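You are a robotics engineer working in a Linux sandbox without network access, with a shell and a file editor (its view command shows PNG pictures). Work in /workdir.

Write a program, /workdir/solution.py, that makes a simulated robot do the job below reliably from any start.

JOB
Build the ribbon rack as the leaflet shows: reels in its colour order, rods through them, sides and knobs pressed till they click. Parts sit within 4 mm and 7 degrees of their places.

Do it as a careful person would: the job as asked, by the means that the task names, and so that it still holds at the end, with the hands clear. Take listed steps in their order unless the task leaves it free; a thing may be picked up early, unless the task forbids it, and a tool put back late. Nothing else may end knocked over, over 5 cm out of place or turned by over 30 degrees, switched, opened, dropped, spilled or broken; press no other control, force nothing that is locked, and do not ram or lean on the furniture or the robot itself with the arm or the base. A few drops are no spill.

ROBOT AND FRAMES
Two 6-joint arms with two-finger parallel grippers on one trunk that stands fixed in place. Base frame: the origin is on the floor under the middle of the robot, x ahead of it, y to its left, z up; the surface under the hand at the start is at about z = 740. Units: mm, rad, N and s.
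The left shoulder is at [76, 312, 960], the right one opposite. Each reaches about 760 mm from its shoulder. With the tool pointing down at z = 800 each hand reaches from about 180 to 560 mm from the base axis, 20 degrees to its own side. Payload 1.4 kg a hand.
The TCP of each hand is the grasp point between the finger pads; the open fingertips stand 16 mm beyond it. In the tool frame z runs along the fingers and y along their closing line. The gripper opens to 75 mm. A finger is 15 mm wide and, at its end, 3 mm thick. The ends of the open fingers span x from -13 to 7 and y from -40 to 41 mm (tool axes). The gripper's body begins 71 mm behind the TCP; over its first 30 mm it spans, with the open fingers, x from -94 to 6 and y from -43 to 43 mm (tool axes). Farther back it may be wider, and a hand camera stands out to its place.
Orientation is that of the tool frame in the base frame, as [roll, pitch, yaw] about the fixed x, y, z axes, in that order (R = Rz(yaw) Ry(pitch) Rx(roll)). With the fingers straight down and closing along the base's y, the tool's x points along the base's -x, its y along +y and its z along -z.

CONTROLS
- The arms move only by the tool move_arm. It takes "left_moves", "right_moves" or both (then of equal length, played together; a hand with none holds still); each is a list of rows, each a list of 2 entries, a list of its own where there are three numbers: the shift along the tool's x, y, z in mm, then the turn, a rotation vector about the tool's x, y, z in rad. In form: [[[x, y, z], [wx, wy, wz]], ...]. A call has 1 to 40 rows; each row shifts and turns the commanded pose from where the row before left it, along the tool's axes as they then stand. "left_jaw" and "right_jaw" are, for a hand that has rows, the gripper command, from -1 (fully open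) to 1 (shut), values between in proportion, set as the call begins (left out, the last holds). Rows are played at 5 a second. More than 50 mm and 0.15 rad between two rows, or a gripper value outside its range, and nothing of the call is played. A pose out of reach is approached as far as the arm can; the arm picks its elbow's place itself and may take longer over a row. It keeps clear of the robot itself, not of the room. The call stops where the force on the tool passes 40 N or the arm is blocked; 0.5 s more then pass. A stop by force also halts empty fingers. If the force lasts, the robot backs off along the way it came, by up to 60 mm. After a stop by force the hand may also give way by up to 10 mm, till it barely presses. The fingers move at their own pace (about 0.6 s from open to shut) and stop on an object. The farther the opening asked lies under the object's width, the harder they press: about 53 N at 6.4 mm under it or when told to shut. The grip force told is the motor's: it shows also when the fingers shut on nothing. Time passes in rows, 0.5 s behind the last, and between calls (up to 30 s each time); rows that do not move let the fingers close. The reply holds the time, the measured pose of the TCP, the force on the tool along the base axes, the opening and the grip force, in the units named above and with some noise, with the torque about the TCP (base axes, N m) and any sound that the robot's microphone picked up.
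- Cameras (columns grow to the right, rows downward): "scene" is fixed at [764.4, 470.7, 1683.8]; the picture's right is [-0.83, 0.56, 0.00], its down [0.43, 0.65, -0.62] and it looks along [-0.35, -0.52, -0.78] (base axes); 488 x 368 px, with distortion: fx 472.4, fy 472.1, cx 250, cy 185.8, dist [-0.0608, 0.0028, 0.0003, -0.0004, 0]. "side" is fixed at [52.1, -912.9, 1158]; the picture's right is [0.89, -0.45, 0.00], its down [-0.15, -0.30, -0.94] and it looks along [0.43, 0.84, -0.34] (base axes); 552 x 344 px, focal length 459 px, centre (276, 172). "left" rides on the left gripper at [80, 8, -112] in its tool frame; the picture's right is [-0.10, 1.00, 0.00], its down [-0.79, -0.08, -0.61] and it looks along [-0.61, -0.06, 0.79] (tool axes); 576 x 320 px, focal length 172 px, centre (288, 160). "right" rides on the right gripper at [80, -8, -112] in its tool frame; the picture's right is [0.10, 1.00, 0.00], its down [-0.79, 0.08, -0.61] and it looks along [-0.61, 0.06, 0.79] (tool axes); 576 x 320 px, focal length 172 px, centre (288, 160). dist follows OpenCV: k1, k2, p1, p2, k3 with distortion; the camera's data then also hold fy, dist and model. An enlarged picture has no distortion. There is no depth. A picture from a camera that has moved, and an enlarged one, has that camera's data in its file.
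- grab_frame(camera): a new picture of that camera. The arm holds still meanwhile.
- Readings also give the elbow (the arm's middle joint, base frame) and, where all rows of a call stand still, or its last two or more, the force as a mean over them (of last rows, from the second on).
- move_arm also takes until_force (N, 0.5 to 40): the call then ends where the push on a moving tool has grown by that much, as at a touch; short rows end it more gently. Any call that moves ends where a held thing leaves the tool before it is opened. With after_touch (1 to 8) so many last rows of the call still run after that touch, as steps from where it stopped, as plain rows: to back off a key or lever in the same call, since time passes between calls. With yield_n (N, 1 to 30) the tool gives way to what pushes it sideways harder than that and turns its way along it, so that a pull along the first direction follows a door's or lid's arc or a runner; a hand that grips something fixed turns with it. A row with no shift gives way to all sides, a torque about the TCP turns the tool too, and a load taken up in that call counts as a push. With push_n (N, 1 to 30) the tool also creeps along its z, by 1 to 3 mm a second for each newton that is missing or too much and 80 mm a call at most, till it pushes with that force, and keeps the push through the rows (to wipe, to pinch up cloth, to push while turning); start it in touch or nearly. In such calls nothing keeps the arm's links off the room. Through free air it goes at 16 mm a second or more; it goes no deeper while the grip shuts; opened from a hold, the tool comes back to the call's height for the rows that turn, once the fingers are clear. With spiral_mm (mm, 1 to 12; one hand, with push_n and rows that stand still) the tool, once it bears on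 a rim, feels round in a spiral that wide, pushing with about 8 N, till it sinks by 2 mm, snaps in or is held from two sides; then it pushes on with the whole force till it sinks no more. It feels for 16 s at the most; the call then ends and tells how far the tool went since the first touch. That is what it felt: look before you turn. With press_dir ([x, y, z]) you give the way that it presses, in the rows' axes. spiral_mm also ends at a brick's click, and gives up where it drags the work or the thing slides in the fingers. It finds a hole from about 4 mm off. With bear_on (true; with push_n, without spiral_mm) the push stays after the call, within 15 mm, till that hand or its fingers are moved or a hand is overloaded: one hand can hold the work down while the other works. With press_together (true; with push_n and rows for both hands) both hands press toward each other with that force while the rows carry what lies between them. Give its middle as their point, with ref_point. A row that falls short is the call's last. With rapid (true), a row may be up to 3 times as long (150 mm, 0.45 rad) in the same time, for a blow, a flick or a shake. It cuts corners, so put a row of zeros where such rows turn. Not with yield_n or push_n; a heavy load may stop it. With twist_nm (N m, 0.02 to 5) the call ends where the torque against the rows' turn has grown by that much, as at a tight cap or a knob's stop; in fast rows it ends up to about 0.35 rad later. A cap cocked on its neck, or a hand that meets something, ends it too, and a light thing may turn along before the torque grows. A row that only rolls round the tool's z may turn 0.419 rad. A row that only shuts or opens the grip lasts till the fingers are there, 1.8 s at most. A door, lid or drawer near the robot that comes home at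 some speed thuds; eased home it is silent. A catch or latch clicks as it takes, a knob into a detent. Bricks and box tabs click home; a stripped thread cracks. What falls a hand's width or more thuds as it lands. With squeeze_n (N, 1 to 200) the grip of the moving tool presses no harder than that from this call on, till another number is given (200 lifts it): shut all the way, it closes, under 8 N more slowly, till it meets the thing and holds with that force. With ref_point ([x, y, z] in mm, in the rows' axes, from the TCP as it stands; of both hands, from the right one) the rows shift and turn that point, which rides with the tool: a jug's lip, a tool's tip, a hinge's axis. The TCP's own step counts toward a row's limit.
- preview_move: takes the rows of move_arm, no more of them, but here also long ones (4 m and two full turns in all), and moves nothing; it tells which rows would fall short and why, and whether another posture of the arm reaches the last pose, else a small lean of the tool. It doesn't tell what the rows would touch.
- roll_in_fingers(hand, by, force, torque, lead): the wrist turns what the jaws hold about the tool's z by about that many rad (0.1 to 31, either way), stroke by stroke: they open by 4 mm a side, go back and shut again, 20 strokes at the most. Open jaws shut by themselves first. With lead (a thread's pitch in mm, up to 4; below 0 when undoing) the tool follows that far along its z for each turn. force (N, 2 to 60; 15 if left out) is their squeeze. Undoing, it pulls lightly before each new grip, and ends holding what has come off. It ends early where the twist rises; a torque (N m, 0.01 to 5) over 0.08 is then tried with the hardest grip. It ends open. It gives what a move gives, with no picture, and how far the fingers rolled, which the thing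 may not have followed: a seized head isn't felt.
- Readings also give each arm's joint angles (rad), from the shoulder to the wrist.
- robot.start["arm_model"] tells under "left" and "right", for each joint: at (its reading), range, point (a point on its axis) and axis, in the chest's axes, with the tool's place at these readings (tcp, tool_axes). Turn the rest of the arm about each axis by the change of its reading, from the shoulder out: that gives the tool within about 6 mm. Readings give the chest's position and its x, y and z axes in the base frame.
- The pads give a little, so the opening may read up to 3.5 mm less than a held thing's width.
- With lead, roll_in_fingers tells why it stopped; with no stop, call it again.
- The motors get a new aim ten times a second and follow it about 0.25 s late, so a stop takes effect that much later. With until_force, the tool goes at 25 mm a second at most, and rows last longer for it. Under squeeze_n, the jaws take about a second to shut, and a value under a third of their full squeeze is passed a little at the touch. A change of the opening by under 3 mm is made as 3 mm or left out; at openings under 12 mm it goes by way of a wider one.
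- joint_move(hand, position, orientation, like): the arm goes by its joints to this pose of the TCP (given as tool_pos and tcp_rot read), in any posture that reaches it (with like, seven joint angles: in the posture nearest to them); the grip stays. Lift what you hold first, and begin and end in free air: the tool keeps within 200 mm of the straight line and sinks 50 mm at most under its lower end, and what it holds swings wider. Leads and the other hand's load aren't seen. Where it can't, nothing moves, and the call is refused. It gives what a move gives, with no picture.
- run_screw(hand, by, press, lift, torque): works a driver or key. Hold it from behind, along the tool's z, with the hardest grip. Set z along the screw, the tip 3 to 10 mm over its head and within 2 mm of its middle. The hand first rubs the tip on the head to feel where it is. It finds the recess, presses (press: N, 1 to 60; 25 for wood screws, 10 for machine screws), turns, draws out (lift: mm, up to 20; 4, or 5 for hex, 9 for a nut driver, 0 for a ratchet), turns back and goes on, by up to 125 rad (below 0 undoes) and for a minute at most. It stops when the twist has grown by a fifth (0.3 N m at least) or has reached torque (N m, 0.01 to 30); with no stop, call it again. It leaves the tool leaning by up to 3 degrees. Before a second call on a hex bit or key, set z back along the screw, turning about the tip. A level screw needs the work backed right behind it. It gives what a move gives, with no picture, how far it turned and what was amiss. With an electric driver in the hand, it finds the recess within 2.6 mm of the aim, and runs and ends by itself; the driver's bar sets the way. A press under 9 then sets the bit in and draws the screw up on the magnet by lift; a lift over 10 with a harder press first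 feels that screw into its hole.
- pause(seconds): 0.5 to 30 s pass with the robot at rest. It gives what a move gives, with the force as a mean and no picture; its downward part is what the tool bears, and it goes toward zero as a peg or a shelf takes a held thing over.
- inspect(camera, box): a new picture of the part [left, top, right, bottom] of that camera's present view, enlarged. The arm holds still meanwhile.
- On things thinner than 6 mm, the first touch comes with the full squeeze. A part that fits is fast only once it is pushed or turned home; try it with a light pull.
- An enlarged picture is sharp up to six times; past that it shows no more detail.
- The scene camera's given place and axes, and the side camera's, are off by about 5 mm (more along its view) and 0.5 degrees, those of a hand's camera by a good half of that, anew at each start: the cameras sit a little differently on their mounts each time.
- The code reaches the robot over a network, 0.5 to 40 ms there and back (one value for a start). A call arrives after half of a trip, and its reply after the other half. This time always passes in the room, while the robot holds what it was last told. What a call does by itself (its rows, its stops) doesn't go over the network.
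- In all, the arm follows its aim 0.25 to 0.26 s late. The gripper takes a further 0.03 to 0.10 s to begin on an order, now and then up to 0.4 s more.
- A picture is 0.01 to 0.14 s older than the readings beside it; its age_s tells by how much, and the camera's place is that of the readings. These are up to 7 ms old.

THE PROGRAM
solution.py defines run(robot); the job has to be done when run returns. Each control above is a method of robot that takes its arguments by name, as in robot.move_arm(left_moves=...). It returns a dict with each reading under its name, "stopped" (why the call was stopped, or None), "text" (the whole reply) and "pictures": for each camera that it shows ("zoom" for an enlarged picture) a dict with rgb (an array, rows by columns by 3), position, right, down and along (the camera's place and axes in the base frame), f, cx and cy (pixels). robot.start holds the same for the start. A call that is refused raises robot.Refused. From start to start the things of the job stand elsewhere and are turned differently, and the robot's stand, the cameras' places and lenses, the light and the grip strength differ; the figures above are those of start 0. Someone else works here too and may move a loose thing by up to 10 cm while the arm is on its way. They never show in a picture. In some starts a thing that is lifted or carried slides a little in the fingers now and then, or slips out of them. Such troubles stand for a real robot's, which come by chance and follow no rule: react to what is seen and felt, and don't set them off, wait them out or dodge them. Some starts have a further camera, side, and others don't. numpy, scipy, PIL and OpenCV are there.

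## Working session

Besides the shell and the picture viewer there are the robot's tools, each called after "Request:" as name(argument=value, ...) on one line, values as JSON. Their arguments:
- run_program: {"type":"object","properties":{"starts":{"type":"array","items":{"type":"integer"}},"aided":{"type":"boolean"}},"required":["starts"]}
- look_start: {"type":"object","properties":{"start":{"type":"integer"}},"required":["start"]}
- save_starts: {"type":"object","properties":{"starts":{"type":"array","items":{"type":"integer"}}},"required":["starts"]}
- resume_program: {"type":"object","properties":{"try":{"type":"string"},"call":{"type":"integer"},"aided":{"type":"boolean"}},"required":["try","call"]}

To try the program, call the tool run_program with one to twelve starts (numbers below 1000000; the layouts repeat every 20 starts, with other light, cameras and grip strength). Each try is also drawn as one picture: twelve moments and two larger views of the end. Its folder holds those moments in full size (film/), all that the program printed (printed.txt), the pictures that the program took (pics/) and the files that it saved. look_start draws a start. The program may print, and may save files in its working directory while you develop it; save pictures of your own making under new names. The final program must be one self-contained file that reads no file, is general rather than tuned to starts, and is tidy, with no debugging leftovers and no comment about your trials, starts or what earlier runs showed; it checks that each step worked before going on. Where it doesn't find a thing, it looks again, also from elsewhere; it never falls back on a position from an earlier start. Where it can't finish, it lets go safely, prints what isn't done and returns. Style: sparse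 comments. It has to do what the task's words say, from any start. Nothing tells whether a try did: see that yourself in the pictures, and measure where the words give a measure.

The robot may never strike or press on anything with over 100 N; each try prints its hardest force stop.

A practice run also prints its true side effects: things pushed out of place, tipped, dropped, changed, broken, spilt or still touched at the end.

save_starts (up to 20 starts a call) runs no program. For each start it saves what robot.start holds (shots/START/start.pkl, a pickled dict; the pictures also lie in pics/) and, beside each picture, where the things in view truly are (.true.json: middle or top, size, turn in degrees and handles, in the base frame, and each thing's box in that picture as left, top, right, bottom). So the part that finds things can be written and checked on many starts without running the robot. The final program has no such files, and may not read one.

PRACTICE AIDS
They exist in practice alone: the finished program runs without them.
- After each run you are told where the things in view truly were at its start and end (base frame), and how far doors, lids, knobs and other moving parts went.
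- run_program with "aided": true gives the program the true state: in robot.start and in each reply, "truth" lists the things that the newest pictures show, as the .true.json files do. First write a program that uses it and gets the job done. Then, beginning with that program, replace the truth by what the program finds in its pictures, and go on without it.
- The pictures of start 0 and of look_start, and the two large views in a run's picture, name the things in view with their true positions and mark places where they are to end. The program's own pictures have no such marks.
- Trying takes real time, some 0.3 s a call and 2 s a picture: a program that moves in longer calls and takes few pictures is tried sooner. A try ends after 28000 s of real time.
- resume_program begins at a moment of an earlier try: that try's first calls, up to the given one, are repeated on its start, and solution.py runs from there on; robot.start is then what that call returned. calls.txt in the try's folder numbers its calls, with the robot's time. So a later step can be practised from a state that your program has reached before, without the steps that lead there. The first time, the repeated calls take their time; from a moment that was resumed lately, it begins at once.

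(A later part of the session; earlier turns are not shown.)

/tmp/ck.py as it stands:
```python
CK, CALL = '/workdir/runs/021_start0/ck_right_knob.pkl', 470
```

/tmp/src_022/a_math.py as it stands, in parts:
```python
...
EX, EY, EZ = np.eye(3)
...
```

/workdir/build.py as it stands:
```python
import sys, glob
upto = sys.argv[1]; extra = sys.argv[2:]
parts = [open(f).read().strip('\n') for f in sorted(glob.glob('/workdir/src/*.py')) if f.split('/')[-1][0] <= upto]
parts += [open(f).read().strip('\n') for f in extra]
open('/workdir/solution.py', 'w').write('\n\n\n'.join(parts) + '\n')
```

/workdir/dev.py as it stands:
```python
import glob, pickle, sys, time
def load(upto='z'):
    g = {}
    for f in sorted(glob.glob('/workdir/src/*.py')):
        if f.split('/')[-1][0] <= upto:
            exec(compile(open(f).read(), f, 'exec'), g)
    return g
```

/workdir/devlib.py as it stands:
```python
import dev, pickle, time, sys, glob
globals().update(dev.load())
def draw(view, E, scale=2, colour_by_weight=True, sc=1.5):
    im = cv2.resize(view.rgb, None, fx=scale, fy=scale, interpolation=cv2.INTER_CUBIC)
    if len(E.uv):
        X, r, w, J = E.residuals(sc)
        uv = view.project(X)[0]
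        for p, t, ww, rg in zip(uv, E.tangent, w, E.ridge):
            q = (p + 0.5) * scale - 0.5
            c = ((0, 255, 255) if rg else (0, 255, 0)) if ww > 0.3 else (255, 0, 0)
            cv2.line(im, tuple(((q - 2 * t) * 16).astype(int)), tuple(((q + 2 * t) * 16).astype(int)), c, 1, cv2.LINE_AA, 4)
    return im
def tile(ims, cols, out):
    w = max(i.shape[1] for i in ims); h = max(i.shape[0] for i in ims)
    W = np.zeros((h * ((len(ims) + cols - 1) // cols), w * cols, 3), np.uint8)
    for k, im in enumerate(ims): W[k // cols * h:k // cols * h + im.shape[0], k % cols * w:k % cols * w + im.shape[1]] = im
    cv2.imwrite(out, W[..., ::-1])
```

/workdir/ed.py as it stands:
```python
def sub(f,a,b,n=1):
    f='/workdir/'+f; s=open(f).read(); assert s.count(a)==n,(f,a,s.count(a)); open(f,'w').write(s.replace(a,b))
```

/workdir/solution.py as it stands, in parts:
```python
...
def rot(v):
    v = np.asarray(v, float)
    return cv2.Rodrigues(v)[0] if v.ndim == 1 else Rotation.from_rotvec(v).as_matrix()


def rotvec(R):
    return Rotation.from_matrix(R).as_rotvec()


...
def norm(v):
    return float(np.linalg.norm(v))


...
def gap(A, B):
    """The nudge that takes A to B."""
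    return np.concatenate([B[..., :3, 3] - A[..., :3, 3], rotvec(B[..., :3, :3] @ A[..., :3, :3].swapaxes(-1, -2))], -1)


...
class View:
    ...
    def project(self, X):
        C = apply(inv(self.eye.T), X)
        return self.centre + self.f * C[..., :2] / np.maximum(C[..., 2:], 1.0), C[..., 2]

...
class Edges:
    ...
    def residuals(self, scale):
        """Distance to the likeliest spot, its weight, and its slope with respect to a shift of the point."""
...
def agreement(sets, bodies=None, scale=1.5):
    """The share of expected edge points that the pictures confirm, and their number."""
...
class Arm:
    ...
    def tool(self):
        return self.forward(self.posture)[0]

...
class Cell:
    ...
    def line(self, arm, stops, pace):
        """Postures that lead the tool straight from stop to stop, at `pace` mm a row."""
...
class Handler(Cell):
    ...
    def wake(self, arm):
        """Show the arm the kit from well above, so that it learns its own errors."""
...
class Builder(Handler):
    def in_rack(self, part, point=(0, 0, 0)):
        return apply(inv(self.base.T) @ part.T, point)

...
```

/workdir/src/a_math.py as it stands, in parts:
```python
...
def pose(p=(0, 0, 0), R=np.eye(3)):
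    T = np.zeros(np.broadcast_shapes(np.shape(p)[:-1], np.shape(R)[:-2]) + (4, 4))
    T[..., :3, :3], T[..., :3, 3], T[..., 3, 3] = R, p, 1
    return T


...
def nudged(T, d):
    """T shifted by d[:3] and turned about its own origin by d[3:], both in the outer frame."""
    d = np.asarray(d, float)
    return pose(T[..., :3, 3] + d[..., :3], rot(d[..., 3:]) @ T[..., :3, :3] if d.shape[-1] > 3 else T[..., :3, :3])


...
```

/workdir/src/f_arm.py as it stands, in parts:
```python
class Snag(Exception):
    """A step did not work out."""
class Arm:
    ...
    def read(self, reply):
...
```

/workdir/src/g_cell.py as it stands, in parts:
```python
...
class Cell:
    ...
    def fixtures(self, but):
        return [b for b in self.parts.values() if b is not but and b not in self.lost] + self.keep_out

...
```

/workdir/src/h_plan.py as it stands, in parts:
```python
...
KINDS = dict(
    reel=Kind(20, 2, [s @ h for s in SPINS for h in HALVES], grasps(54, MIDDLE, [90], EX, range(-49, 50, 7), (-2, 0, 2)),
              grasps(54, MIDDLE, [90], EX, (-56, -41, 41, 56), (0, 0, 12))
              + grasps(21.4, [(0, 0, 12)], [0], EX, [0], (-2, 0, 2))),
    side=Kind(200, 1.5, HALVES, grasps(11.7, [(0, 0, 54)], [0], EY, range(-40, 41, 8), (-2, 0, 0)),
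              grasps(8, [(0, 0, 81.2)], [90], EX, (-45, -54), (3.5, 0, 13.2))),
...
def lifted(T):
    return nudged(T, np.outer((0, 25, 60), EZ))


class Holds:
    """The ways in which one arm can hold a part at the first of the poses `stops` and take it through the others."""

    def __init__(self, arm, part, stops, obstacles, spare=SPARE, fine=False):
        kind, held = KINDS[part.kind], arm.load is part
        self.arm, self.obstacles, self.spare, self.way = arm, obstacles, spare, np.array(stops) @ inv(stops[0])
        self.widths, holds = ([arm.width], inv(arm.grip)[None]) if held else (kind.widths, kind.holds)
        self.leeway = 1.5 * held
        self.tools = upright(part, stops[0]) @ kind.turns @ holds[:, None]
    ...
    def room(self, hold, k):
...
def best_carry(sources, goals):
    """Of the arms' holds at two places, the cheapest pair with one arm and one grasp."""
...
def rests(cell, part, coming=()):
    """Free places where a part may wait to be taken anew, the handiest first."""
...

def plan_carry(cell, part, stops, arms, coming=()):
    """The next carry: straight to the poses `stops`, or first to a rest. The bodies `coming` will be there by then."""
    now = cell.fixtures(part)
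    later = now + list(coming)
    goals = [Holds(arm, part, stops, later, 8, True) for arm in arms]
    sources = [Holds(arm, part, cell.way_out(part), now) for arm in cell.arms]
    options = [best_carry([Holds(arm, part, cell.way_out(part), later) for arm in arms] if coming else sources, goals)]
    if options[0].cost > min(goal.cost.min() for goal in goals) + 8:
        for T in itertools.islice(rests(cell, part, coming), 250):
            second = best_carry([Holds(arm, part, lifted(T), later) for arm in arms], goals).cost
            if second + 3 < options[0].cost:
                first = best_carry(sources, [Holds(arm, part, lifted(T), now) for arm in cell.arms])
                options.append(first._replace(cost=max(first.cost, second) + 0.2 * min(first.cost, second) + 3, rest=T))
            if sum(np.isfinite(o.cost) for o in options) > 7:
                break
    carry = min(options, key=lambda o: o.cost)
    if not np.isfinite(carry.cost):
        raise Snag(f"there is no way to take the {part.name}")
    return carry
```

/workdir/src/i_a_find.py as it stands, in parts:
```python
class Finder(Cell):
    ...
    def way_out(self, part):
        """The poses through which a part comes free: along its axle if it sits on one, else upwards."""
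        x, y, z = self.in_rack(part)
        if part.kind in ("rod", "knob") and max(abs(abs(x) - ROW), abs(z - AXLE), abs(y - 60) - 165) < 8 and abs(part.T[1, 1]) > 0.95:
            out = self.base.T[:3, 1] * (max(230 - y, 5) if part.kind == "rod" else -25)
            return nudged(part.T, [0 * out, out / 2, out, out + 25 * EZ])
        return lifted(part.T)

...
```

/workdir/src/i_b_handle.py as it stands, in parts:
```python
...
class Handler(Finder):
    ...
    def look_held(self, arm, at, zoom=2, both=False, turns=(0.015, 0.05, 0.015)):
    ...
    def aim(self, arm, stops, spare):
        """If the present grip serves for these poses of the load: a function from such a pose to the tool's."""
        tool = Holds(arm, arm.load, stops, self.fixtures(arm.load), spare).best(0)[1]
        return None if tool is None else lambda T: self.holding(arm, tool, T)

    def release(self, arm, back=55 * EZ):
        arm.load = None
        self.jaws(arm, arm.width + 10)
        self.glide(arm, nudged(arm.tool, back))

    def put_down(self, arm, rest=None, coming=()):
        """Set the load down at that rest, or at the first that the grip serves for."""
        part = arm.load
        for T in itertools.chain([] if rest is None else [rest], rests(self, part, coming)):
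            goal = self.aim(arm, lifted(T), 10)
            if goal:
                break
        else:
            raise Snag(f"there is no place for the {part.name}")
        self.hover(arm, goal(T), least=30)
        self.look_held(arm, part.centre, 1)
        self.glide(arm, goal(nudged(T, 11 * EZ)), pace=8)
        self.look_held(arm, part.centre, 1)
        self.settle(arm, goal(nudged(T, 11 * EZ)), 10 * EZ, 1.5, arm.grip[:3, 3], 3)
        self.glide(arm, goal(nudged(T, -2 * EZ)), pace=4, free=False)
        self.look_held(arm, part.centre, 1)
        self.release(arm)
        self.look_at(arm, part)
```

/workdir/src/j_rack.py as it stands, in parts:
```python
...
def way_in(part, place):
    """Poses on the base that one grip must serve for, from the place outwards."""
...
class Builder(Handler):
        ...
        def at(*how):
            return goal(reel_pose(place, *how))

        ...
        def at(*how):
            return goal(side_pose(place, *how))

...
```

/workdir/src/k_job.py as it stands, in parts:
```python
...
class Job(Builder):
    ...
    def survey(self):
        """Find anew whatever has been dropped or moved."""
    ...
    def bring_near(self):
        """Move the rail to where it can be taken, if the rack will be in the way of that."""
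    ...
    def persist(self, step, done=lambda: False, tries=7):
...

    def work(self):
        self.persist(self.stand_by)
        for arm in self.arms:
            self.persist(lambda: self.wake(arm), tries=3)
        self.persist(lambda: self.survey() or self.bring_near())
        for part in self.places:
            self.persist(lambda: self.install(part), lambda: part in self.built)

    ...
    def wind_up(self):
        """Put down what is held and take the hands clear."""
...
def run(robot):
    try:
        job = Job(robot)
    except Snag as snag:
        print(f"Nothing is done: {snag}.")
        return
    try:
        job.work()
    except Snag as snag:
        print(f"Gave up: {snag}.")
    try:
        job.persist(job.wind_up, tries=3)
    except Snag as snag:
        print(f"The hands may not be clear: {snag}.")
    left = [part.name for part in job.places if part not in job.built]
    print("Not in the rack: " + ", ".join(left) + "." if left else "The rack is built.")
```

```bash
cd /workdir && cat > t22.py <<'E'
from devlib import *
np.set_printoptions(suppress=True, linewidth=220, precision=1, floatmode='fixed')
class R: pass
s=int(sys.argv[1])
r=R(); r.start=pickle.load(open(f'shots/{s}/start.pkl','rb')); c=Job(r); P=c.parts
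rail=P['rail']; K=KINDS['rail']
for arm in c.arms:
    H=Holds(arm,rail,c.way_out(rail),c.fixtures(rail))
    print(arm.name, len(H.cost))
    for j in range(len(H.cost)):
        if np.isfinite(H.cost[j].min()):
            k=H.cost[j].argmin(); T=H.tools[j,k]
            print(j, H.cost[j].min().round(1), 'room %.1f'%H.room(j,k), T[:3,3], T[:3,2]*10, H.postures[j,k,0])
E
python3 t22.py 8; python3 t22.py 17; diff /tmp/src_022/h_plan.py src/h_plan.py | head -80
```

```text
left 59
right 59
14 3.9 room -2.8 [139.4 -39.7  24.5] [ 4.3 -4.1 -8.1] [ 0.4  1.2  1.0  0.7  2.2 -1.1]
15 3.0 room -0.6 [138.9 -45.0  25.5] [ 4.7  0.0 -8.8] [ 0.3  0.9  1.4  0.3  1.7 -1.3]
16 3.5 room -0.9 [139.4 -50.3  24.5] [ 4.3  4.1 -8.1] [ 0.2  0.8  1.6  0.2  1.2 -1.4]
17 7.5 room 1.6 [139.4   5.3  24.5] [ 4.3 -4.1 -8.1] [ 0.5  1.4  0.6  0.9  2.2 -1.0]
18 3.0 room 2.5 [138.9  -0.0  25.5] [ 4.7  0.0 -8.8] [ 0.4  1.0  1.3  0.4  1.8 -1.2]
19 3.5 room 1.4 [139.4  -5.3  24.5] [ 4.3  4.1 -8.1] [ 0.3  0.9  1.5  0.2  1.3 -1.3]
21 3.1 room -1.9 [138.9  45.0  25.5] [ 4.7  0.0 -8.8] [ 0.5  1.1  1.1  0.5  1.8 -1.1]
22 3.5 room -2.4 [139.4  39.7  24.5] [ 4.3  4.1 -8.1] [ 0.4  0.9  1.5  0.2  1.3 -1.2]
24 2.3 room 0.8 [141.9 -45.0  26.6] [ 2.4  0.0 -9.7] [ 0.3  1.1  0.9  0.8  1.6 -1.3]
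25 2.0 room 0.8 [142.1 -50.3  25.5] [ 2.2  4.1 -8.9] [ 0.2  1.0  1.2  0.7  1.2 -1.4]
27 4.5 room 6.5 [141.9  -0.0  26.6] [ 2.4  0.0 -9.7] [ 0.4  1.2  0.7  1.0  1.7 -1.2]
28 2.1 room 5.3 [142.1  -5.3  25.5] [ 2.2  4.1 -8.9] [ 0.2  1.0  1.1  0.7  1.2 -1.3]
31 2.4 room -0.4 [142.1  39.7  25.5] [ 2.2  4.1 -8.9] [ 0.3  1.1  1.0  0.7  1.3 -1.2]
41 2.1 room -0.1 [142.1  39.7  25.5] [ 2.2  4.1 -8.9] [0.2 1.1 1.1 0.6 1.2 1.8]
42 2.6 room 0.8 [141.9  45.0  26.6] [ 2.4 -0.0 -9.7] [0.3 1.1 0.9 0.9 1.6 1.9]
44 2.0 room 5.6 [142.1  -5.3  25.5] [ 2.2  4.1 -8.9] [0.1 1.1 1.1 0.6 1.2 1.7]
45 1.7 room 6.5 [141.9   0.0  26.6] [ 2.4 -0.0 -9.7] [0.2 1.0 1.1 0.8 1.6 1.8]
47 2.0 room -4.6 [142.1 -50.3  25.5] [ 2.2  4.1 -8.9] [-0.0  1.1  1.1  0.7  1.2  1.6]
48 1.6 room 0.8 [141.9 -45.0  26.6] [ 2.4 -0.0 -9.7] [0.1 1.0 1.1 0.7 1.6 1.7]
49 3.6 room -0.4 [142.1 -39.7  25.5] [ 2.2 -4.1 -8.9] [0.3 1.1 0.9 1.0 2.0 1.9]
50 3.5 room -2.8 [139.4  39.7  24.5] [ 4.3  4.1 -8.1] [0.2 1.0 1.5 0.1 1.2 1.7]
51 3.3 room -0.6 [138.9  45.0  25.5] [ 4.7 -0.0 -8.8] [0.3 0.9 1.4 0.3 1.7 1.9]
53 3.5 room 1.6 [139.4  -5.3  24.5] [ 4.3  4.1 -8.1] [0.1 0.9 1.5 0.2 1.2 1.7]
54 3.0 room 2.5 [138.9   0.0  25.5] [ 4.7 -0.0 -8.8] [0.2 0.9 1.5 0.3 1.7 1.8]
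55 5.1 room 1.4 [139.4   5.3  24.5] [ 4.3 -4.1 -8.1] [0.4 1.0 1.3 0.6 2.1 2.0]
56 3.5 room -4.7 [139.4 -50.3  24.5] [ 4.3  4.1 -8.1] [-0.0  0.9  1.5  0.2  1.2  1.6]
57 3.0 room -1.9 [138.9 -45.0  25.5] [ 4.7 -0.0 -8.8] [0.1 0.8 1.6 0.2 1.6 1.7]
58 3.9 room -2.4 [139.4 -39.7  24.5] [ 4.3 -4.1 -8.1] [0.3 0.9 1.4 0.5 2.1 1.9]
left 59
right 59
15 3.2 room -0.6 [138.9 -45.0  25.5] [ 4.7  0.0 -8.8] [ 0.3  1.1  1.1  0.5  1.7 -1.3]
16 3.5 room -0.9 [139.4 -50.3  24.5] [ 4.3  4.1 -8.1] [ 0.1  1.0  1.2  0.3  1.2 -1.4]
18 4.0 room 2.5 [138.9  -0.0  25.5] [ 4.7  0.0 -8.8] [ 0.4  1.2  0.9  0.6  1.7 -1.2]
19 3.5 room 1.4 [139.4  -5.3  24.5] [ 4.3  4.1 -8.1] [ 0.2  1.0  1.2  0.3  1.3 -1.4]
22 3.6 room -2.4 [139.4  39.7  24.5] [ 4.3  4.1 -8.1] [ 0.3  1.1  1.1  0.4  1.3 -1.3]
50 3.5 room -2.8 [139.4  39.7  24.5] [ 4.3  4.1 -8.1] [0.2 1.2 1.1 0.3 1.2 1.7]
51 3.3 room -0.6 [138.9  45.0  25.5] [ 4.7 -0.0 -8.8] [0.3 1.1 1.1 0.5 1.7 1.8]
53 3.5 room 1.6 [139.4  -5.3  24.5] [ 4.3  4.1 -8.1] [0.1 1.1 1.1 0.4 1.2 1.6]
54 3.1 room 2.5 [138.9   0.0  25.5] [ 4.7 -0.0 -8.8] [0.2 1.1 1.2 0.4 1.7 1.8]
55 5.8 room 1.4 [139.4   5.3  24.5] [ 4.3 -4.1 -8.1] [0.4 1.2 0.8 0.8 2.1 1.9]
56 3.5 room -4.7 [139.4 -50.3  24.5] [ 4.3  4.1 -8.1] [-0.0  1.1  1.1  0.4  1.1  1.6]
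57 3.0 room -1.9 [138.9 -45.0  25.5] [ 4.7 -0.0 -8.8] [0.1 1.0 1.2 0.4 1.6 1.7]
58 3.9 room -2.4 [139.4 -39.7  24.5] [ 4.3 -4.1 -8.1] [0.3 1.1 1.0 0.6 2.1 1.8]
1,4c1,3
< def grasps(spots, yaws, axis, tilts, pads):
<     """Tool poses in a part's frame: over each spot, turned and tilted, with that spot at `pads` in the tool's axes."""
<     return [pose(s) @ turn(axis, t) @ turn(EZ, yaw) @ DOWN @ pose(-np.array(p))
<             for s in spots for yaw in yaws for t in tilts for p in pads]
---
> def grasps(width, spots, yaws, axis, tilts, pad):
>     """Widths and tool poses in a part's frame: over each spot, turned and tilted, with that spot at `pad` in the tool's axes."""
>     return [(width, pose(s) @ turn(axis, t) @ turn(EZ, yaw) @ DOWN @ pose(-np.array(pad))) for s in spots for yaw in yaws for t in tilts]
13,15c12,14
<     def __init__(self, width, squeeze, care, turns, holds, rough=()):
<         self.width, self.squeeze, self.care, self.turns = width, squeeze, care, np.array(turns)
<         self.holds, self.fine, self.round = np.array([*holds, *rough]), len(holds), len(turns) > 4
---
>     def __init__(self, squeeze, care, turns, fine, rough):
>         self.squeeze, self.care, self.turns, self.fine, self.round = squeeze, care, np.array(turns), len(fine), len(turns) > 4
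>         self.widths, self.holds = (np.array(a) for a in zip(*fine, *rough))
18c17
< SPINS, HALVES = turn(EY, np.arange(0, 360, 10)), turn(EZ, [0, 180])
---
> SPINS, HALVES, MIDDLE = turn(EY, np.arange(0, 360, 10)), turn(EZ, [0, 180]), [(0, 0, 0)]
20,28c19,33
<     reel=Kind(54, 20, 2, [s @ h for s in SPINS for h in HALVES], grasps([(0, 0, 0)], [90], EX, range(-49, 50, 7), [(-2, 0, 2)])),
<     side=Kind(11.7, 200, 2, HALVES, grasps([(0, 0, 54)], [0], EY, range(-40, 41, 8), [(-2, 0, 0)])),
<     rail=Kind(21.5, 200, 1.2, HALVES, grasps([(0, 0, 0)], [90], EX, range(-36, 37, 12), [(-2, 0, 7), (-1, 0, 11)]),
<               [turn(EY, roll) @ g for roll in (-28, -14, 0, 14, 28)
<                for g in grasps(np.outer((-55, 0, 55), EY), [90], EX, (-24, 0, 24), [(0, 0, 12)])]),
<     rod=Kind(21.8, 200, 0.8, SPINS, grasps([(0, 7.7, 0)], [-90], EX, [-45], [(0, 0, 14)]),
<              grasps([(0, 7.7, 0)], [-90, 90], EX, [-25, 0, 25], [(0, 0, 10)])),
<     knob=Kind(21.8, 200, 0.8, SPINS, grasps([(0, 0, 0)], [90], EX, [45], [(0, 0, 14)])
<               + grasps([(0, 0, 0)], [-90, 90], EX, [-25, 0, 25], [(0, 0, 13)])))
---
>     reel=Kind(20, 2, [s @ h for s in SPINS for h in HALVES], grasps(54, MIDDLE, [90], EX, range(-49, 50, 7), (-2, 0, 2)),
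>               grasps(54, MIDDLE, [90], EX, (-56, -41, 41, 56), (0, 0, 12))
>               + grasps(21.4, [(0, 0, 12)], [0], EX, [0], (-2, 0, 2))),
>     side=Kind(200, 1.5, HALVES, grasps(11.7, [(0, 0, 54)], [0], EY, range(-40, 41, 8), (-2, 0, 0)),
>               grasps(8, [(0, 0, 81.2)], [90], EX, (-45, -54), (3.5, 0, 13.2))),
>     rail=Kind(200, 1.2, [h @ f for h in HALVES for f in turn(EY, [0, 180])],
>               grasps(21.5, MIDDLE, [90], EX, range(-36, 37, 12), (-2, 0, 7)) + grasps(21.5, MIDDLE, [90], EX, range(-36, 37, 12), (-1, 0, 12)),
>               [(w, turn(EY, roll) @ g) for roll in (-28, -14, 0, 14, 28)
>                for w, g in grasps(21.5, np.outer((-45, 0, 45), EY), [90], EX, (-24, 0, 24), (0, 0, 13))]),
>     rod=Kind(200, 0.8, SPINS, grasps(21.8, [(0, 8.6, 0)], [-90], EX, [-45], (0, 0, 14)),
>              grasps(21.8, [(0, 8, 0)], [-90, 90], EX, [-25, 0, 25], (0, 0, 12))),
>     knob=Kind(200, 0.8, SPINS, grasps(21.8, MIDDLE, [90], EX, [45], (0, 0, 14)),
>               grasps(21.8, MIDDLE, [-90, 90], EX, [-54, -36, -15, 15, 36, 54], (0, 0, 14))))
> Carry = namedtuple("Carry", "cost arm width tool rest", defaults=(np.inf, None, None, None, None))
> SPARE = 12
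37a43,46
> def lifted(T):
>     return nudged(T, np.outer((0, 25, 60), EZ))
> 
> 
41,46c50,55
<     def __init__(self, cell, arm, part, stops, spare, fine=False):
<         T, way = stops[0], np.array(stops) @ inv(stops[0])
<         self.cell, self.arm, self.part, self.way = cell, arm, part, way
<         kind = KINDS[part.kind]
<         self.opening = min(kind.width + spare, WIDEST)
<         self.tools = upright(part, T) @ kind.turns @ kind.holds[:, None]
---
>     def __init__(self, arm, part, stops, obstacles, spare=SPARE, fine=False):
>         kind, held = KINDS[part.kind], arm.load is part
>         self.arm, self.obstacles, self.spare, self.way = arm, obstacles, spare, np.array(stops) @ inv(stops[0])
>         self.widths, holds = ([arm.width], inv(arm.grip)[None]) if held else (kind.widths, kind.holds)
>         self.leeway = 1.5 * held
>         self.tools = upright(part, stops[0]) @ kind.turns @ holds[:, None]
49c58
<         self.cost = np.where(tilt < 1.05, (tilt / 0.6) ** 2 + (level / 0.4) ** 2, np.inf)
---
>         self.cost = np.where(tilt < 1.05 + 0.15 * held, (tilt / 0.6) ** 2 + (level / 0.4) ** 2, np.inf)
51,52c60
<         self.postures = np.zeros(self.cost.shape + (len(way), 6))
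<         near = None
---
>         self.postures = np.zeros(self.cost.shape + (len(stops), 6))
56c64
<                 q, room = arm.inverse(offset @ self.tools[live], near if near is None else near[live])
---
>                 q, room = arm.inverse(offset @ self.tools[live], self.postures[live, i - 1] if i else None)
58c66
```

```bash
cd /workdir && sed -n 60,140p /tmp/src_022/h_plan.py; python3 - <<'E'
import json
for s in (4,6,13,14,18):
    d=json.load(open(f'/workdir/shots/{s}/pics/000_scene.true.json'))
    b=[t for t in d['things'] if t['name']=='rack base'][0]
    for t in d['things']:
        if t['name']=='top rail': print(s,b['centre'],t)
E
```

```text
            near = self.postures[:, :, i]
        self.checked = {}

    def best(self, hold):
        """Cost and tool pose of the best clear way to use this grasp."""
        if hold not in self.checked:
            arm, found = self.arm, (np.inf, None)
            obstacles = [b for b in self.cell.parts.values() if b is not self.part] + self.cell.keep_out
            for k in np.argsort(self.cost[hold]):
                if self.cost[hold, k] >= found[0]:
                    break
                least = clearance(arm.hand(self.tools[hold, k], KINDS[self.part.kind].width)[:2], obstacles, 7) + 1
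                for offset, posture in zip(self.way, self.postures[hold, k]):
                    if least > 1.5:
                        *fingers, palm = arm.hand(offset @ self.tools[hold, k], self.opening)
                        least = min(clearance(fingers, obstacles, least), clearance([palm] + arm.limb(posture)[1:], obstacles, least + 7) - 7)
                cost = self.cost[hold, k] + 4 / least if least > 1.5 else np.inf
                found = min(found, (cost, self.tools[hold, k]), key=lambda f: f[0])
            self.checked[hold] = found
        return self.checked[hold]


def best_carry(sources, goals):
    """Of the arms' holds at two places, the cheapest pair with one grasp: cost, arm, tool pose here and there."""
    bounds = [(a.cost[j].min() + b.cost[j].min(), j, a, b) for a, b in zip(sources, goals) for j in range(len(a.cost))]
    best = np.inf, None, None, None
    for bound, j, a, b in sorted(bounds, key=lambda x: x[0]):
        if bound >= best[0]:
            break
        if np.isfinite(b.best(j)[0]) and a.best(j)[0] + b.best(j)[0] < best[0]:
            best = a.best(j)[0] + b.best(j)[0], a.arm, a.best(j)[1], b.best(j)[1]
    return best


SPARE = 12


def lifted(T):
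    return nudged(T, np.outer((0, 25, 60), EZ))


def rests(cell, part):
    """Free places where a part may wait to be taken anew, the handiest first."""
    if part.kind == "reel":
        poses = [pose((x, y, 27)) for x, y in CRADLES.values()]
    elif part.kind == "side":
        poses = [pose((STORE_X, g * 375, 12.5)) for g in (-1, 1)]
    else:
        lying = dict(rod=pose(10.7 * EZ) @ turn(EX, 2.3), knob=pose(10.9 * EZ), rail=pose(5.8 * EZ))[part.kind]
        poses = [pose(p) @ turn(EZ, yaw) @ lying for p in lattice(range(-85, 170, 20), range(-340, 341, 20), [0])
                 for yaw in range(0, 360, 45)]
    poses.sort(key=lambda T: norm(apply(cell.kit, T[:3, 3])[:2] - (400, 0)))
    mat, now = cell.parts["mat"], part.T
    others = [b for b in cell.parts.values() if b not in (part, mat)]
    if part.kind not in ("reel", "side"):
        others.append(Body("blocks", mat.solids[2:], mat.T))
    given = []
    for T in poses:
        x = apply(T, part.skin)[:, 0]
        if MAT_X[0] + 5 < x.min() and x.max() < MAT_X[1] - 5 and all(np.abs(T - G).max() > 45 or T[:3, 0] @ G[:3, 0] < 0.9 for G in given):
            part.T = T
            free = clearance([part], others, 13) >= 13
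            part.T = now
            if free:
                given.append(T)
                yield T


def plan_carry(cell, part, stops, arms):
    """The next carry towards the goal: arm, tool pose at the part and at the end, and where the part then is."""
    sources = [Holds(cell, arm, part, lifted(part.T), SPARE) for arm in cell.arms]
    goals = [Holds(cell, arm, part, stops, 8, True) for arm in cell.arms]
    for holds in goals:
        holds.cost += 0 if holds.arm in arms else np.inf
    cost, *carry = best_carry(sources, goals)
    options = [(cost, carry, None)]
    if cost > 7:
        for T in itertools.islice(rests(cell, part), 150):
            here = [Holds(cell, arm, part, lifted(T), SPARE) for arm in cell.arms]
            second = best_carry(here, goals)[0]
            if np.isfinite(second):
4 [444.0, -90.0, 763.0] {'name': 'top rail', 'centre': [601.0, -143.0, 763.0], 'size': [152.0, 22.0, 12.0], 'yaw': 80.0, 'tilt': 5, 'foot_top_z': [750.0, 776.0], 'box': [277, 218, 330, 269]}
6 [444.0, -90.0, 763.0] {'name': 'top rail', 'centre': [313.0, -249.0, 746.0], 'size': [152.0, 22.0, 12.0], 'yaw': -83.0, 'tilt': 0, 'foot_top_z': [740.0, 752.0], 'box': [176, 204, 209, 247]}
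13 [394.0, -140.0, 763.0] {'name': 'top rail', 'centre': [537.0, -188.0, 764.0], 'size': [152.0, 22.0, 12.0], 'yaw': 111.0, 'tilt': 6, 'foot_top_z': [750.0, 777.0], 'box': [289, 200, 304, 256]}
14 [344.0, -190.0, 763.0] {'name': 'top rail', 'centre': [480.0, -213.0, 764.0], 'size': [152.0, 22.0, 12.0], 'yaw': -88.0, 'tilt': 0, 'foot_top_z': [758.0, 770.0], 'box': [207, 147, 265, 187]}
18 [394.0, -40.0, 763.0] {'name': 'top rail', 'centre': [520.0, -75.0, 761.0], 'size': [152.0, 22.0, 12.0], 'yaw': 101.0, 'tilt': 32, 'foot_top_z': [750.0, 772.0], 'box': [287, 188, 299, 237]}
```

```bash
cd /workdir && cat > t22.py <<'E'
from devlib import *
np.set_printoptions(suppress=True, linewidth=220, precision=1, floatmode='fixed')
class R: pass
for s in map(int,sys.argv[2:]):
    r=R(); r.start=pickle.load(open(f'shots/{s}/start.pkl','rb')); c=Job(r); P=c.parts
    part=P[sys.argv[1]]
    for p,T in c.places.items():
        if p is part: break
        p.T=c.base.T@T
    for arm in c.arms:
        H=Holds(arm,part,c.way_out(part),c.fixtures(part))
        G=Holds(arm,part,c.base.T@way_in(part,c.places[part]),c.fixtures(part),8,True)
        for tag,H in (('src',H),('goal',G)):
          for j in range(KINDS[part.kind].fine):
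            for k in np.argsort(H.cost[j])[:3]:
              if np.isfinite(H.cost[j,k]):
                T=H.tools[j,k]
                print(s,arm.name,tag,j, H.cost[j,k].round(1), 'room %.1f'%H.room(j,k), T[:3,3], T[:3,2]*10, H.postures[j,k,0], H.postures[j,k,-1])
E
python3 t22.py "right knob" 0 2 8 17; python3 t22.py "right rod" 7
```

```text
0 right goal 0 1.8 room 5.2 [-45.0 -86.9  55.1] [ 0.0  7.1 -7.1] [-0.1  0.4  2.2  0.6  0.8 -1.7] [-0.2  0.4  2.1  0.9  0.8 -1.9]
0 right goal 0 2.0 room 5.2 [-43.3 -86.9  54.9] [-1.2  7.1 -7.0] [-0.1  0.5  2.0  0.9  0.8 -1.6] [-0.2  0.5  1.9  1.1  0.8 -1.8]
0 right goal 0 2.1 room 5.2 [-46.7 -86.9  54.9] [ 1.2  7.1 -7.0] [-0.1  0.3  2.4  0.4  0.8 -1.7] [-0.2  0.3  2.2  0.7  0.8 -1.9]
2 right goal 0 4.5 room 4.3 [-40.1 -86.9  53.8] [-3.5  7.1 -6.1] [-0.2  0.7  1.9  1.3  0.9 -1.8] [-0.4  0.7  1.8  1.5  1.0 -1.9]
8 right goal 0 1.7 room 5.2 [-45.0 -86.9  55.1] [ 0.0  7.1 -7.1] [-0.0  0.5  1.9  0.7  0.8 -1.6] [-0.2  0.5  1.8  0.9  0.8 -1.8]
8 right goal 0 2.0 room 5.2 [-43.3 -86.9  54.9] [-1.2  7.1 -7.0] [-0.0  0.7  1.7  1.0  0.8 -1.6] [-0.2  0.7  1.6  1.2  0.8 -1.8]
8 right goal 0 2.0 room 5.2 [-46.7 -86.9  54.9] [ 1.2  7.1 -7.0] [-0.1  0.4  2.1  0.5  0.8 -1.6] [-0.2  0.4  2.0  0.7  0.8 -1.8]
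17 right goal 0 1.7 room 5.2 [-45.0 -86.9  55.1] [ 0.0  7.1 -7.1] [-0.1  0.7  1.7  0.8  0.8 -1.7] [-0.2  0.7  1.6  1.0  0.8 -1.8]
17 right goal 0 2.0 room 5.2 [-43.3 -86.9  54.9] [-1.2  7.1 -7.0] [-0.0  0.8  1.4  1.1  0.8 -1.6] [-0.2  0.9  1.3  1.3  0.8 -1.8]
17 right goal 0 2.0 room 5.2 [-46.7 -86.9  54.9] [ 1.2  7.1 -7.0] [-0.1  0.6  1.9  0.6  0.8 -1.7] [-0.2  0.6  1.8  0.8  0.8 -1.8]
7 left goal 0 1.7 room 3.8 [-45.0  85.5  55.1] [ 0.0 -7.1 -7.1] [ 0.7  0.4  2.2 -0.0  1.0 -0.7] [ 0.2  0.1  2.4  0.4  0.8 -1.3]
7 left goal 0 2.0 room 3.8 [-43.3  85.5  54.9] [-1.2 -7.1 -7.0] [ 0.7  0.4  2.1  0.1  0.9 -0.7] [ 0.2  0.2  2.2  0.6  0.8 -1.3]
7 left goal 0 2.0 room 3.8 [-46.7  85.5  54.9] [ 1.2 -7.1 -7.0] [ 0.8  0.3  2.4 -0.2  1.1 -0.7] [ 0.2 -0.0  2.6  0.2  0.8 -1.3]
7 right src 0 1.9 room -42.9 [ -49.5 -305.0   28.9] [ 7.1 -0.0 -7.1] [-0.6  0.0  2.9 -0.5  1.2 -0.4] [-0.6 -0.3  2.8 -0.0  1.2 -0.4]
7 right src 0 2.0 room -42.9 [ -49.5 -306.7   28.7] [ 7.1  1.2 -7.0] [-0.7  0.1  2.8 -0.4  1.0 -0.4] [-0.7 -0.2  2.7  0.0  1.0 -0.4]
7 right src 0 2.7 room -42.9 [ -49.5 -308.4   28.3] [ 7.1  2.4 -6.6] [-0.8  0.2  2.7 -0.2  0.8 -0.4] [-0.8 -0.1  2.6  0.1  0.8 -0.4]
```

```bash
cd /workdir && python3 - <<'E'
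import sys; sys.path.insert(0,'/workdir')
from ed import sub
s=open('src/h_plan.py').read()
i=s.index('def plan_carry')
s=s[:i]+'''def plan_carry(cell, part, stops, arms, coming=()):
    """The next carry: straight to the poses `stops`, or first to a rest. The bodies `coming` will be there by then."""
    now = cell.fixtures(part)
    later = now + list(coming)
    goals = [Holds(arm, part, stops, later, 8, True) for arm in arms]
    sources = [Holds(arm, part, cell.way_out(part), now) for arm in cell.arms]
    finishers = [goal.arm for goal in goals if np.isfinite(goal.cost.min())]
    options = [best_carry([Holds(arm, part, cell.way_out(part), later) for arm in arms] if coming else sources, goals)]

    def add_rests(onward):
        for T in itertools.islice(rests(cell, part, coming), 250):
            second = onward([Holds(arm, part, lifted(T), later) for arm in finishers]).cost
            if second + 3 < options[0].cost:
                first = best_carry(sources, [Holds(arm, part, let_down(part, T), now) for arm in cell.arms])
                if first.arm:
                    options.append(first._replace(cost=max(first.cost, second) + 0.2 * min(first.cost, second) + 3, rest=T))
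            if len(options) > 7:
                break

    if options[0].cost > min(goal.cost.min() for goal in goals) + 8:
        add_rests(lambda there: best_carry(there, goals))
    if not options[-1].arm:
        add_rests(lambda there: best_carry(there, there))
    if not options[-1].arm:
        raise Snag(f"there is no way to take the {part.name}")
    return min(options, key=lambda o: o.cost)
'''
s=s.replace('''class Holds:''','''def let_down(part, T):
    """The way down to a rest. A flat rail that is held askew is let go as a finger meets the mat."""
    return lifted(nudged(T, 7 * (part.kind == "rail") * EZ))


class Holds:''')
open('src/h_plan.py','w').write(s)
sub('src/i_b_handle.py','goal = self.aim(arm, lifted(T), 10)','goal = self.aim(arm, let_down(part, T), 10)')
sub('src/i_b_handle.py','''        self.look_held(arm, part.centre, 1)
        self.release(arm)
''','''        self.look_held(arm, part.centre, 1)
        part.T = pose(np.r_[part.at[:2], T[2, 3]], (goal(T) @ arm.grip)[:3, :3])
        self.release(arm)
''')
E
OMP_NUM_THREADS=1 OPENBLAS_NUM_THREADS=1 timeout 550 python3 t21.py 7 8 17 4
```

```text
7 [353.00 -94.00] 73s pre:r1 pink:r2 purple:r1 blue:r1 teal:l4 red:r1 orange:l3 yellow:l5 green:r2 lside:l1 rside:r1 lrod:l9>(150,279,0)>l5 rrod:r8>(-45,141,180)>l9>(115,356,0)>l5 rknob:r7 lknob:l9>(35,152,-90)>r5 rail:r1
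8 [ 452.00 -143.00] 69s pre:r8>(-90,-345,0)> pink:r3 purple:r2 blue:r5 teal:l8>(-45,235,0)>r4 red:r3 orange:r2 yellow:l7>(-45,165,0)>r2 green:r1 lside:l3 rside:r1 lrod:l5 rrod:r9>(-50,344,89)>l5 rknob:r9>(-90,152,-45)>r5 lknob:l9>(-90,152,-45)>r5 rail:r3
17 [ 503.00 -148.00] 83s pre:NONE pink:r4 purple:r6 blue:r10>(-45,-165,0)>r6 teal:r14>(-45,-165,0)>r8 red:r7 orange:r3 yellow:l8>(-45,165,0)>r3 green:r1 lside:l4 rside:r2 lrod:l5 rrod:r9>(-95,114,89)>l5 rknob:r9>(-90,152,-90)>r5 lknob:l9>(-90,152,-45)>r5 rail:NONE
4 [443.00 -79.00] 52s pre:r7 pink:r4 purple:r3 blue:r4 teal:l5 red:r2 orange:r4 yellow:l8>(-45,165,0)>r4 green:r2 lside:l2 rside:r1 lrod:l5 rrod:r10>(-50,114,89)>l6 rknob:r6 lknob:l9>(-90,152,-45)>r5 rail:r7
```

```bash
cd /workdir && sed -i 's/nudged(T, 7 \* (part.kind == "rail") \* EZ)/nudged(T, 10 * (part.kind == "rail") * EZ)/' src/h_plan.py && OMP_NUM_THREADS=1 OPENBLAS_NUM_THREADS=1 timeout 550 python3 t21.py 8 17
```

```text
8 [ 452.00 -143.00] 37s pre:r8>(-90,-345,0)> pink:r3 purple:r2 blue:r5 teal:l8>(-45,235,0)>r4 red:r3 orange:r2 yellow:l7>(-45,165,0)>r2 green:r1 lside:l3 rside:r1 lrod:l5 rrod:r9>(-50,344,89)>l5 rknob:r9>(-90,152,-45)>r5 lknob:l9>(-90,152,-45)>r5 rail:r3
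17 [ 503.00 -148.00] 35s pre:r12>(-90,-345,0)> pink:r4 purple:r6 blue:r10>(-45,-165,0)>r6 teal:r14>(-45,-165,0)>r8 red:r7 orange:r3 yellow:l8>(-45,165,0)>r3 green:r1 lside:l4 rside:r2 lrod:l5 rrod:r9>(-95,114,89)>l5 rknob:r9>(-90,152,-90)>r5 lknob:l9>(-90,152,-45)>r5 rail:r3
```

```bash
cd /workdir && python3 - <<'E'
import sys; sys.path.insert(0,'/workdir')
from ed import sub
sub('src/k_job.py','''    def work(self):
        self.persist(self.stand_by)
        for arm in self.arms:
            self.persist(lambda: self.wake(arm), tries=3)
        self.persist(lambda: self.survey() or self.bring_near())
        for part in self.places:
''','''    def prepare(self):
        self.persist(self.stand_by)
        for arm in self.arms:
            self.persist(lambda: self.wake(arm), tries=3)
        self.persist(lambda: self.survey() or self.bring_near())

    def build(self):
        for part in self.places:
''')
sub('src/k_job.py','''        job.work()
''','''        job.prepare()
        job.build()
''')
E
cat > hooks.py <<'E'
import os, pickle, sys, time, traceback
np.set_printoptions(suppress=True, linewidth=200, precision=1, floatmode="fixed")
LOG = open("log.txt", "w"); SPENT = {}; N = dict(call=0, pic=0, depth=0, snags=[], off={}, truth=[])
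def say(*a): print("  " * N["depth"] + " ".join(str(x) for x in a), file=LOG, flush=True)
def tname(b): return dict(reel=b.name.split()[0] + " ribbon reel", side="rack side", rod="rod", knob="rod knob", rail="top rail", base="rack base")[b.kind]
def truth_of(b):
    tr = [t for t in N["truth"] if t["name"] == tname(b)]
    if tr and "kit" in N:
        t = min(tr, key=lambda t: norm(np.array(t["centre"]) - N["kit"] - b.centre)); return np.array(t["centre"]) - N["kit"] - b.centre, t, len(tr)
def watch():
    job = N.get("job")
    for b in job.parts.values() if job else ():
        got = b.name != "mat" and truth_of(b)
        if got and (got[2] == 2 or b.kind in ("reel", "rail", "base")):
            d = got[0] * (norm(got[0]) > 6)
            if norm(d - N["off"].get(b.name, 0)) > 5: say("TRUTH", b.name, "off by", got[0], "at", got[0] + b.centre, "yaw", got[1].get("yaw"), "tilt", got[1].get("tilt")); N["off"][b.name] = d
class Counted:
    def __init__(self, robot): self.robot, self.start, self.Refused = robot, robot.start, robot.Refused
    def __getattr__(self, name):
        def f(**kw):
            N["call"] += 1
            t0 = time.time(); r = getattr(self.robot, name)(**kw); SPENT[name] = SPENT.get(name, 0) + time.time() - t0; N["t"] = r.get("t", N.get("t"))
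            N["reply"] = r
            if name in ("inspect", "grab_frame"): N["truth"] = r.get("truth") or []; watch()
            extra = [l for l in r["text"].split("\n") if l and not l.startswith(("t:", "left_", "right_", "chest", "left joints", "right joints"))]
            if name not in ("inspect", "grab_frame") and extra: say("#%d" % N["call"], name, "|".join(extra)[:300])
            return r
        return f
def overlay(view, E):
    im = cv2.resize(view.rgb, None, fx=2, fy=2, interpolation=cv2.INTER_CUBIC)
    if len(E.uv):
        X, r, w, J = E.residuals(1.5)
        for p, t, ww, rg in zip(view.project(X)[0], E.tangent, w, E.ridge):
            q = (p + 0.5) * 2 - 0.5
            cv2.line(im, tuple(((q - 2 * t) * 16).astype(int)), tuple(((q + 2 * t) * 16).astype(int)), ((0, 255, 255) if rg else (0, 255, 0)) if ww > 0.3 else (255, 0, 0), 1, cv2.LINE_AA, 4)
    return im
def six(d): return "%s %s" % (d[:3], np.degrees(d[3:]))
def wrap(name, fn, cls=Job):
    old = getattr(cls, name); setattr(cls, name, lambda self, *a, **k: fn(old, self, *a, **k))
_fit = fit
def fit(views, *a, **k):
    out = _fit(views, *a, **k); N["last"] = out[0]; return out
def shot(tag):
    N["pic"] += 1; os.makedirs("ov", exist_ok=True); sets = N["last"]
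    for E, k in zip(sets, ("", "b", "c")): cv2.imwrite("ov/%03d%s.jpg" % (N["pic"], k), overlay(E.view, E)[..., ::-1], [cv2.IMWRITE_JPEG_QUALITY, 70])
    return "%s p%d ag %.2f" % (tag, N["pic"], agreement(sets))
def lean(b):
    R = b.T[:3, :3]
    if b.kind in ("reel", "rod", "knob"): return np.degrees(np.arcsin(np.clip(R[:, 1] * np.sign(R[1, 1]), -1, 1)))[[2, 0]] * (1, -1)
    return np.degrees(rotvec(R if R[0, 0] > 0 else R @ rot(np.pi * EZ)))
def h_look(old, self, arm, loose=(), *a, **k):
    T0 = arm.tool; B0 = {b: (arm.grip if b is arm.load else b.T) for b in [*dict(loose), self.base]}
    try: seen = old(self, arm, loose, *a, **k)
    except Snag: say(shot("LOOK FAILED " + arm.name[0])); raise
    out = [shot("#%d look %s" % (N["call"], arm.name[0])), "d%.1f b%.2f" % (norm(T0[:3, 3] - arm.tool[:3, 3]), seen[self.base])]
    for b, T in B0.items():
        if b is self.base and norm(b.at - T[:3, 3]) < 1: continue
        out += ["| %.2f" % seen[b] if b is not self.base else "| base", self.in_rack(b) if b is arm.load else b.at, "r", lean(b)]
        if b is arm.load: out += ["slip %.1f" % np.degrees(gap(T, arm.grip)[4])] + ["tip %s" % self.in_rack(b, (0, -148, 0))] * (b.kind == "rod")
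        got = truth_of(b)
        if got and norm(got[0]) > 2: out += ["err", got[0]]
    say(*out)
    return seen
def h_move(name):
    def f(old, self, arm, goal, *a, **k):
        c = N["call"]; r = old(self, arm, goal, *a, **k); goal = a[-1] if a and name == "glide" else goal
        say(name, "x%d" % (N["call"] - c), "miss", six(gap(goal, arm.tool))) if N["call"] > c else 0; return r
    return f
def h_step(name):
    def f(old, self, *a, **k):
        say("#%d t%.0f" % (N["call"], N.get("t", 0)), name, *[getattr(x, "name") for x in a if hasattr(x, "name")], *["%s cost %.1f w%.0f z%s rest %s" % (x.arm.name, x.cost, x.width, x.tool[:3, 2], None if x.rest is None else x.rest[:2, 3]) for x in a if isinstance(x, Carry)]); N["depth"] += 1
        try: r = old(self, *a, **k)
        except Snag as e:
            if not hasattr(e, "told"): say("SNAG", e); N["snags"].append(str(e)); e.told = 1
            raise
        finally: N["depth"] -= 1
        if name == "find": say(shot("found" if r else "NOT FOUND"), a[0].centre, lean(a[0]), (truth_of(a[0]) or [None])[0])
        if name in ("install", "prepare"): checkpoint(self, a[0].name if a else "ready")
        return r
    return f
def h_seat(old, self, arm):
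    m = arm.mount; old(self, arm); say(shot("mount"), six(gap(m, arm.mount)))
def h_jaws(old, self, arm, *a, **k):
    old(self, arm, *a, **k); a[0] or say("jaws", arm.name[0], arm.opening)
def h_missing(old, self):
    r = old(self); r and say(shot("missing"), {b.name: round(v, 2) for b, v in r.items()}); return r
def h_play(old, self, aims, free=True, **k):
    try: return old(self, aims, free, **k)
    finally:
        if sys._getframe(2).f_code.co_name == "press": say("push", *["%s F %s at %s" % (a.name, a.force, a.tool[:3, 3]) for a in aims])
_refit = refit
def refit(views, bodies, part, starts, *a, **k):
    r = _refit(views, bodies, part, starts, *a, **k); say("refit %.2f" % r, part.centre, lean(part), len(views), "views"); return r
wrap("look", h_look); wrap("seat_camera", h_seat); wrap("jaws", h_jaws); wrap("missing", h_missing); wrap("play", h_play)
for n in ("glide", "settle"): wrap(n, h_move(n))
for n in dir(Job):
    if n in ("wake", "pick", "put_down", "find", "find_in_hand", "recover", "install", "prepare", "wind_up") or n.startswith(("set_", "press")): wrap(n, h_step(n))
def checkpoint(job, tag):
    keep = lambda o, skip: {k: v for k, v in vars(o).items() if k not in skip}
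    names = lambda bs: [b.name for b in bs]
    state = dict(arms=[dict(keep(a, ("chain", "fingers", "palm", "links", "load")), load=a.load and a.load.name) for a in job.arms],
                 parts={n: b.T for n, b in job.parts.items()}, call=N["call"], pic=N["pic"], scene=job.scene.T, kit=N.get("kit"),
                 lists={k: names(getattr(job, k)) for k in ("built", "lost", "moved", "suspects")}, shares={b.name: v for b, v in job.shares.items()},
                 carry=job.carry and (job.carry.cost, job.carry.arm.name, job.carry.width, job.carry.tool, job.carry.rest))
    if not os.path.exists("ck_start.pkl"): pickle.dump(job.robot.start, open("ck_start.pkl", "wb"))
    pickle.dump(state, open("ck_%d.pkl" % N["call"], "wb")); say("CHECKPOINT", tag, "call", N["call"])
def restore(robot, run, call):
    state = pickle.load(open("%s/ck_%d.pkl" % (run, call), "rb")); robot.start = pickle.load(open(run + "/ck_start.pkl", "rb"))
    job = Job(robot); job.scene.T = state["scene"]; N.update(call=call, kit=state["kit"])
    for n, T in state["parts"].items(): job.parts[n].T = T
    for a, s in zip(job.arms, state["arms"]): vars(a).update(s, load=s["load"] and job.parts[s["load"]])
    for k, v in state["lists"].items(): setattr(job, k, type(getattr(job, k))(job.parts[n] for n in v))
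    job.shares = {job.parts[n]: v for n, v in state["shares"].items()}
    if state["carry"]: job.carry = Carry(state["carry"][0], job.arms[state["carry"][1] == "right"], *state["carry"][2:])
    return job
def h_recover(old, self):
    checkpoint(self, "before recover"); return old(self)
wrap("recover", h_recover)
_init = Job.__init__
def __init(self, robot):
    _init(self, robot); N["job"] = self
    for t in robot.start.get("truth") or []:
        if t["name"] == "rack base" and "kit" not in N: N["kit"] = np.array(t["centre"]) * (1, 1, 0) + (3.5, 0, 750)
Job.__init__ = __init
_run = run
def run(robot):
    t0 = time.time(); robot = Counted(robot)
    try:
        if "RESUME" in globals():
            job = restore(robot, *RESUME[:2])
            if len(RESUME) > 2: exec(RESUME[2])
            else: job.persist(job.recover) if job.lost or job.suspects or any(a.load for a in job.arms) else 0; job.build(); job.wind_up()
        else: _run(robot)
    except Exception: say(traceback.format_exc()); print("CRASH")
    say("END took", round(time.time() - t0), "cpu", round(time.process_time()), {k: round(v) for k, v in SPENT.items()}, N.get("t"), N["call"], N["snags"])
E
cat > go.sh <<'E'
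#!/bin/bash
# go.sh [run call [code]]: dev build, resumed from that checkpoint if given
cd /workdir
if [ -n "$1" ]; then python3 - "$@" > /tmp/ck.py <<'P'
import sys; print("RESUME = %r" % (("/workdir/runs/" + sys.argv[1], int(sys.argv[2]), *sys.argv[3:]),))
P
python3 build.py z hooks.py /tmp/ck.py; else python3 build.py z hooks.py; fi
cd /tmp && python3 -c "exec(compile(open('/workdir/solution.py').read(),'s','exec'))"
E
cat > sm.sh <<'E'
#!/bin/bash
# sm.sh NNN: summary of a batch
for d in /workdir/runs/$1_*; do echo "== $(basename $d) $(grep -c CHECKPOINT $d/log.txt) ck"; grep -h "SNAG\|TRUTH\|Error\|END\|FOUND\|found\|FAILED\|move_arm.*\(left the\|thud\|stopped\)" $d/log.txt | sed 's/  */ /g; s/\[ /[/g' | cut -c1-${3:-170} | head -${2:-25}; done
E
chmod +x go.sh sm.sh; ./go.sh && df -h /workdir | tail -1; du -sh runs; free -g
```

```text
/dev/vda        252G  2.1G   80G   3% /
619M	runs
               total        used        free      shared  buff/cache   available
Mem:               3           0           3           0           0           3
Swap:              0           0           0
```

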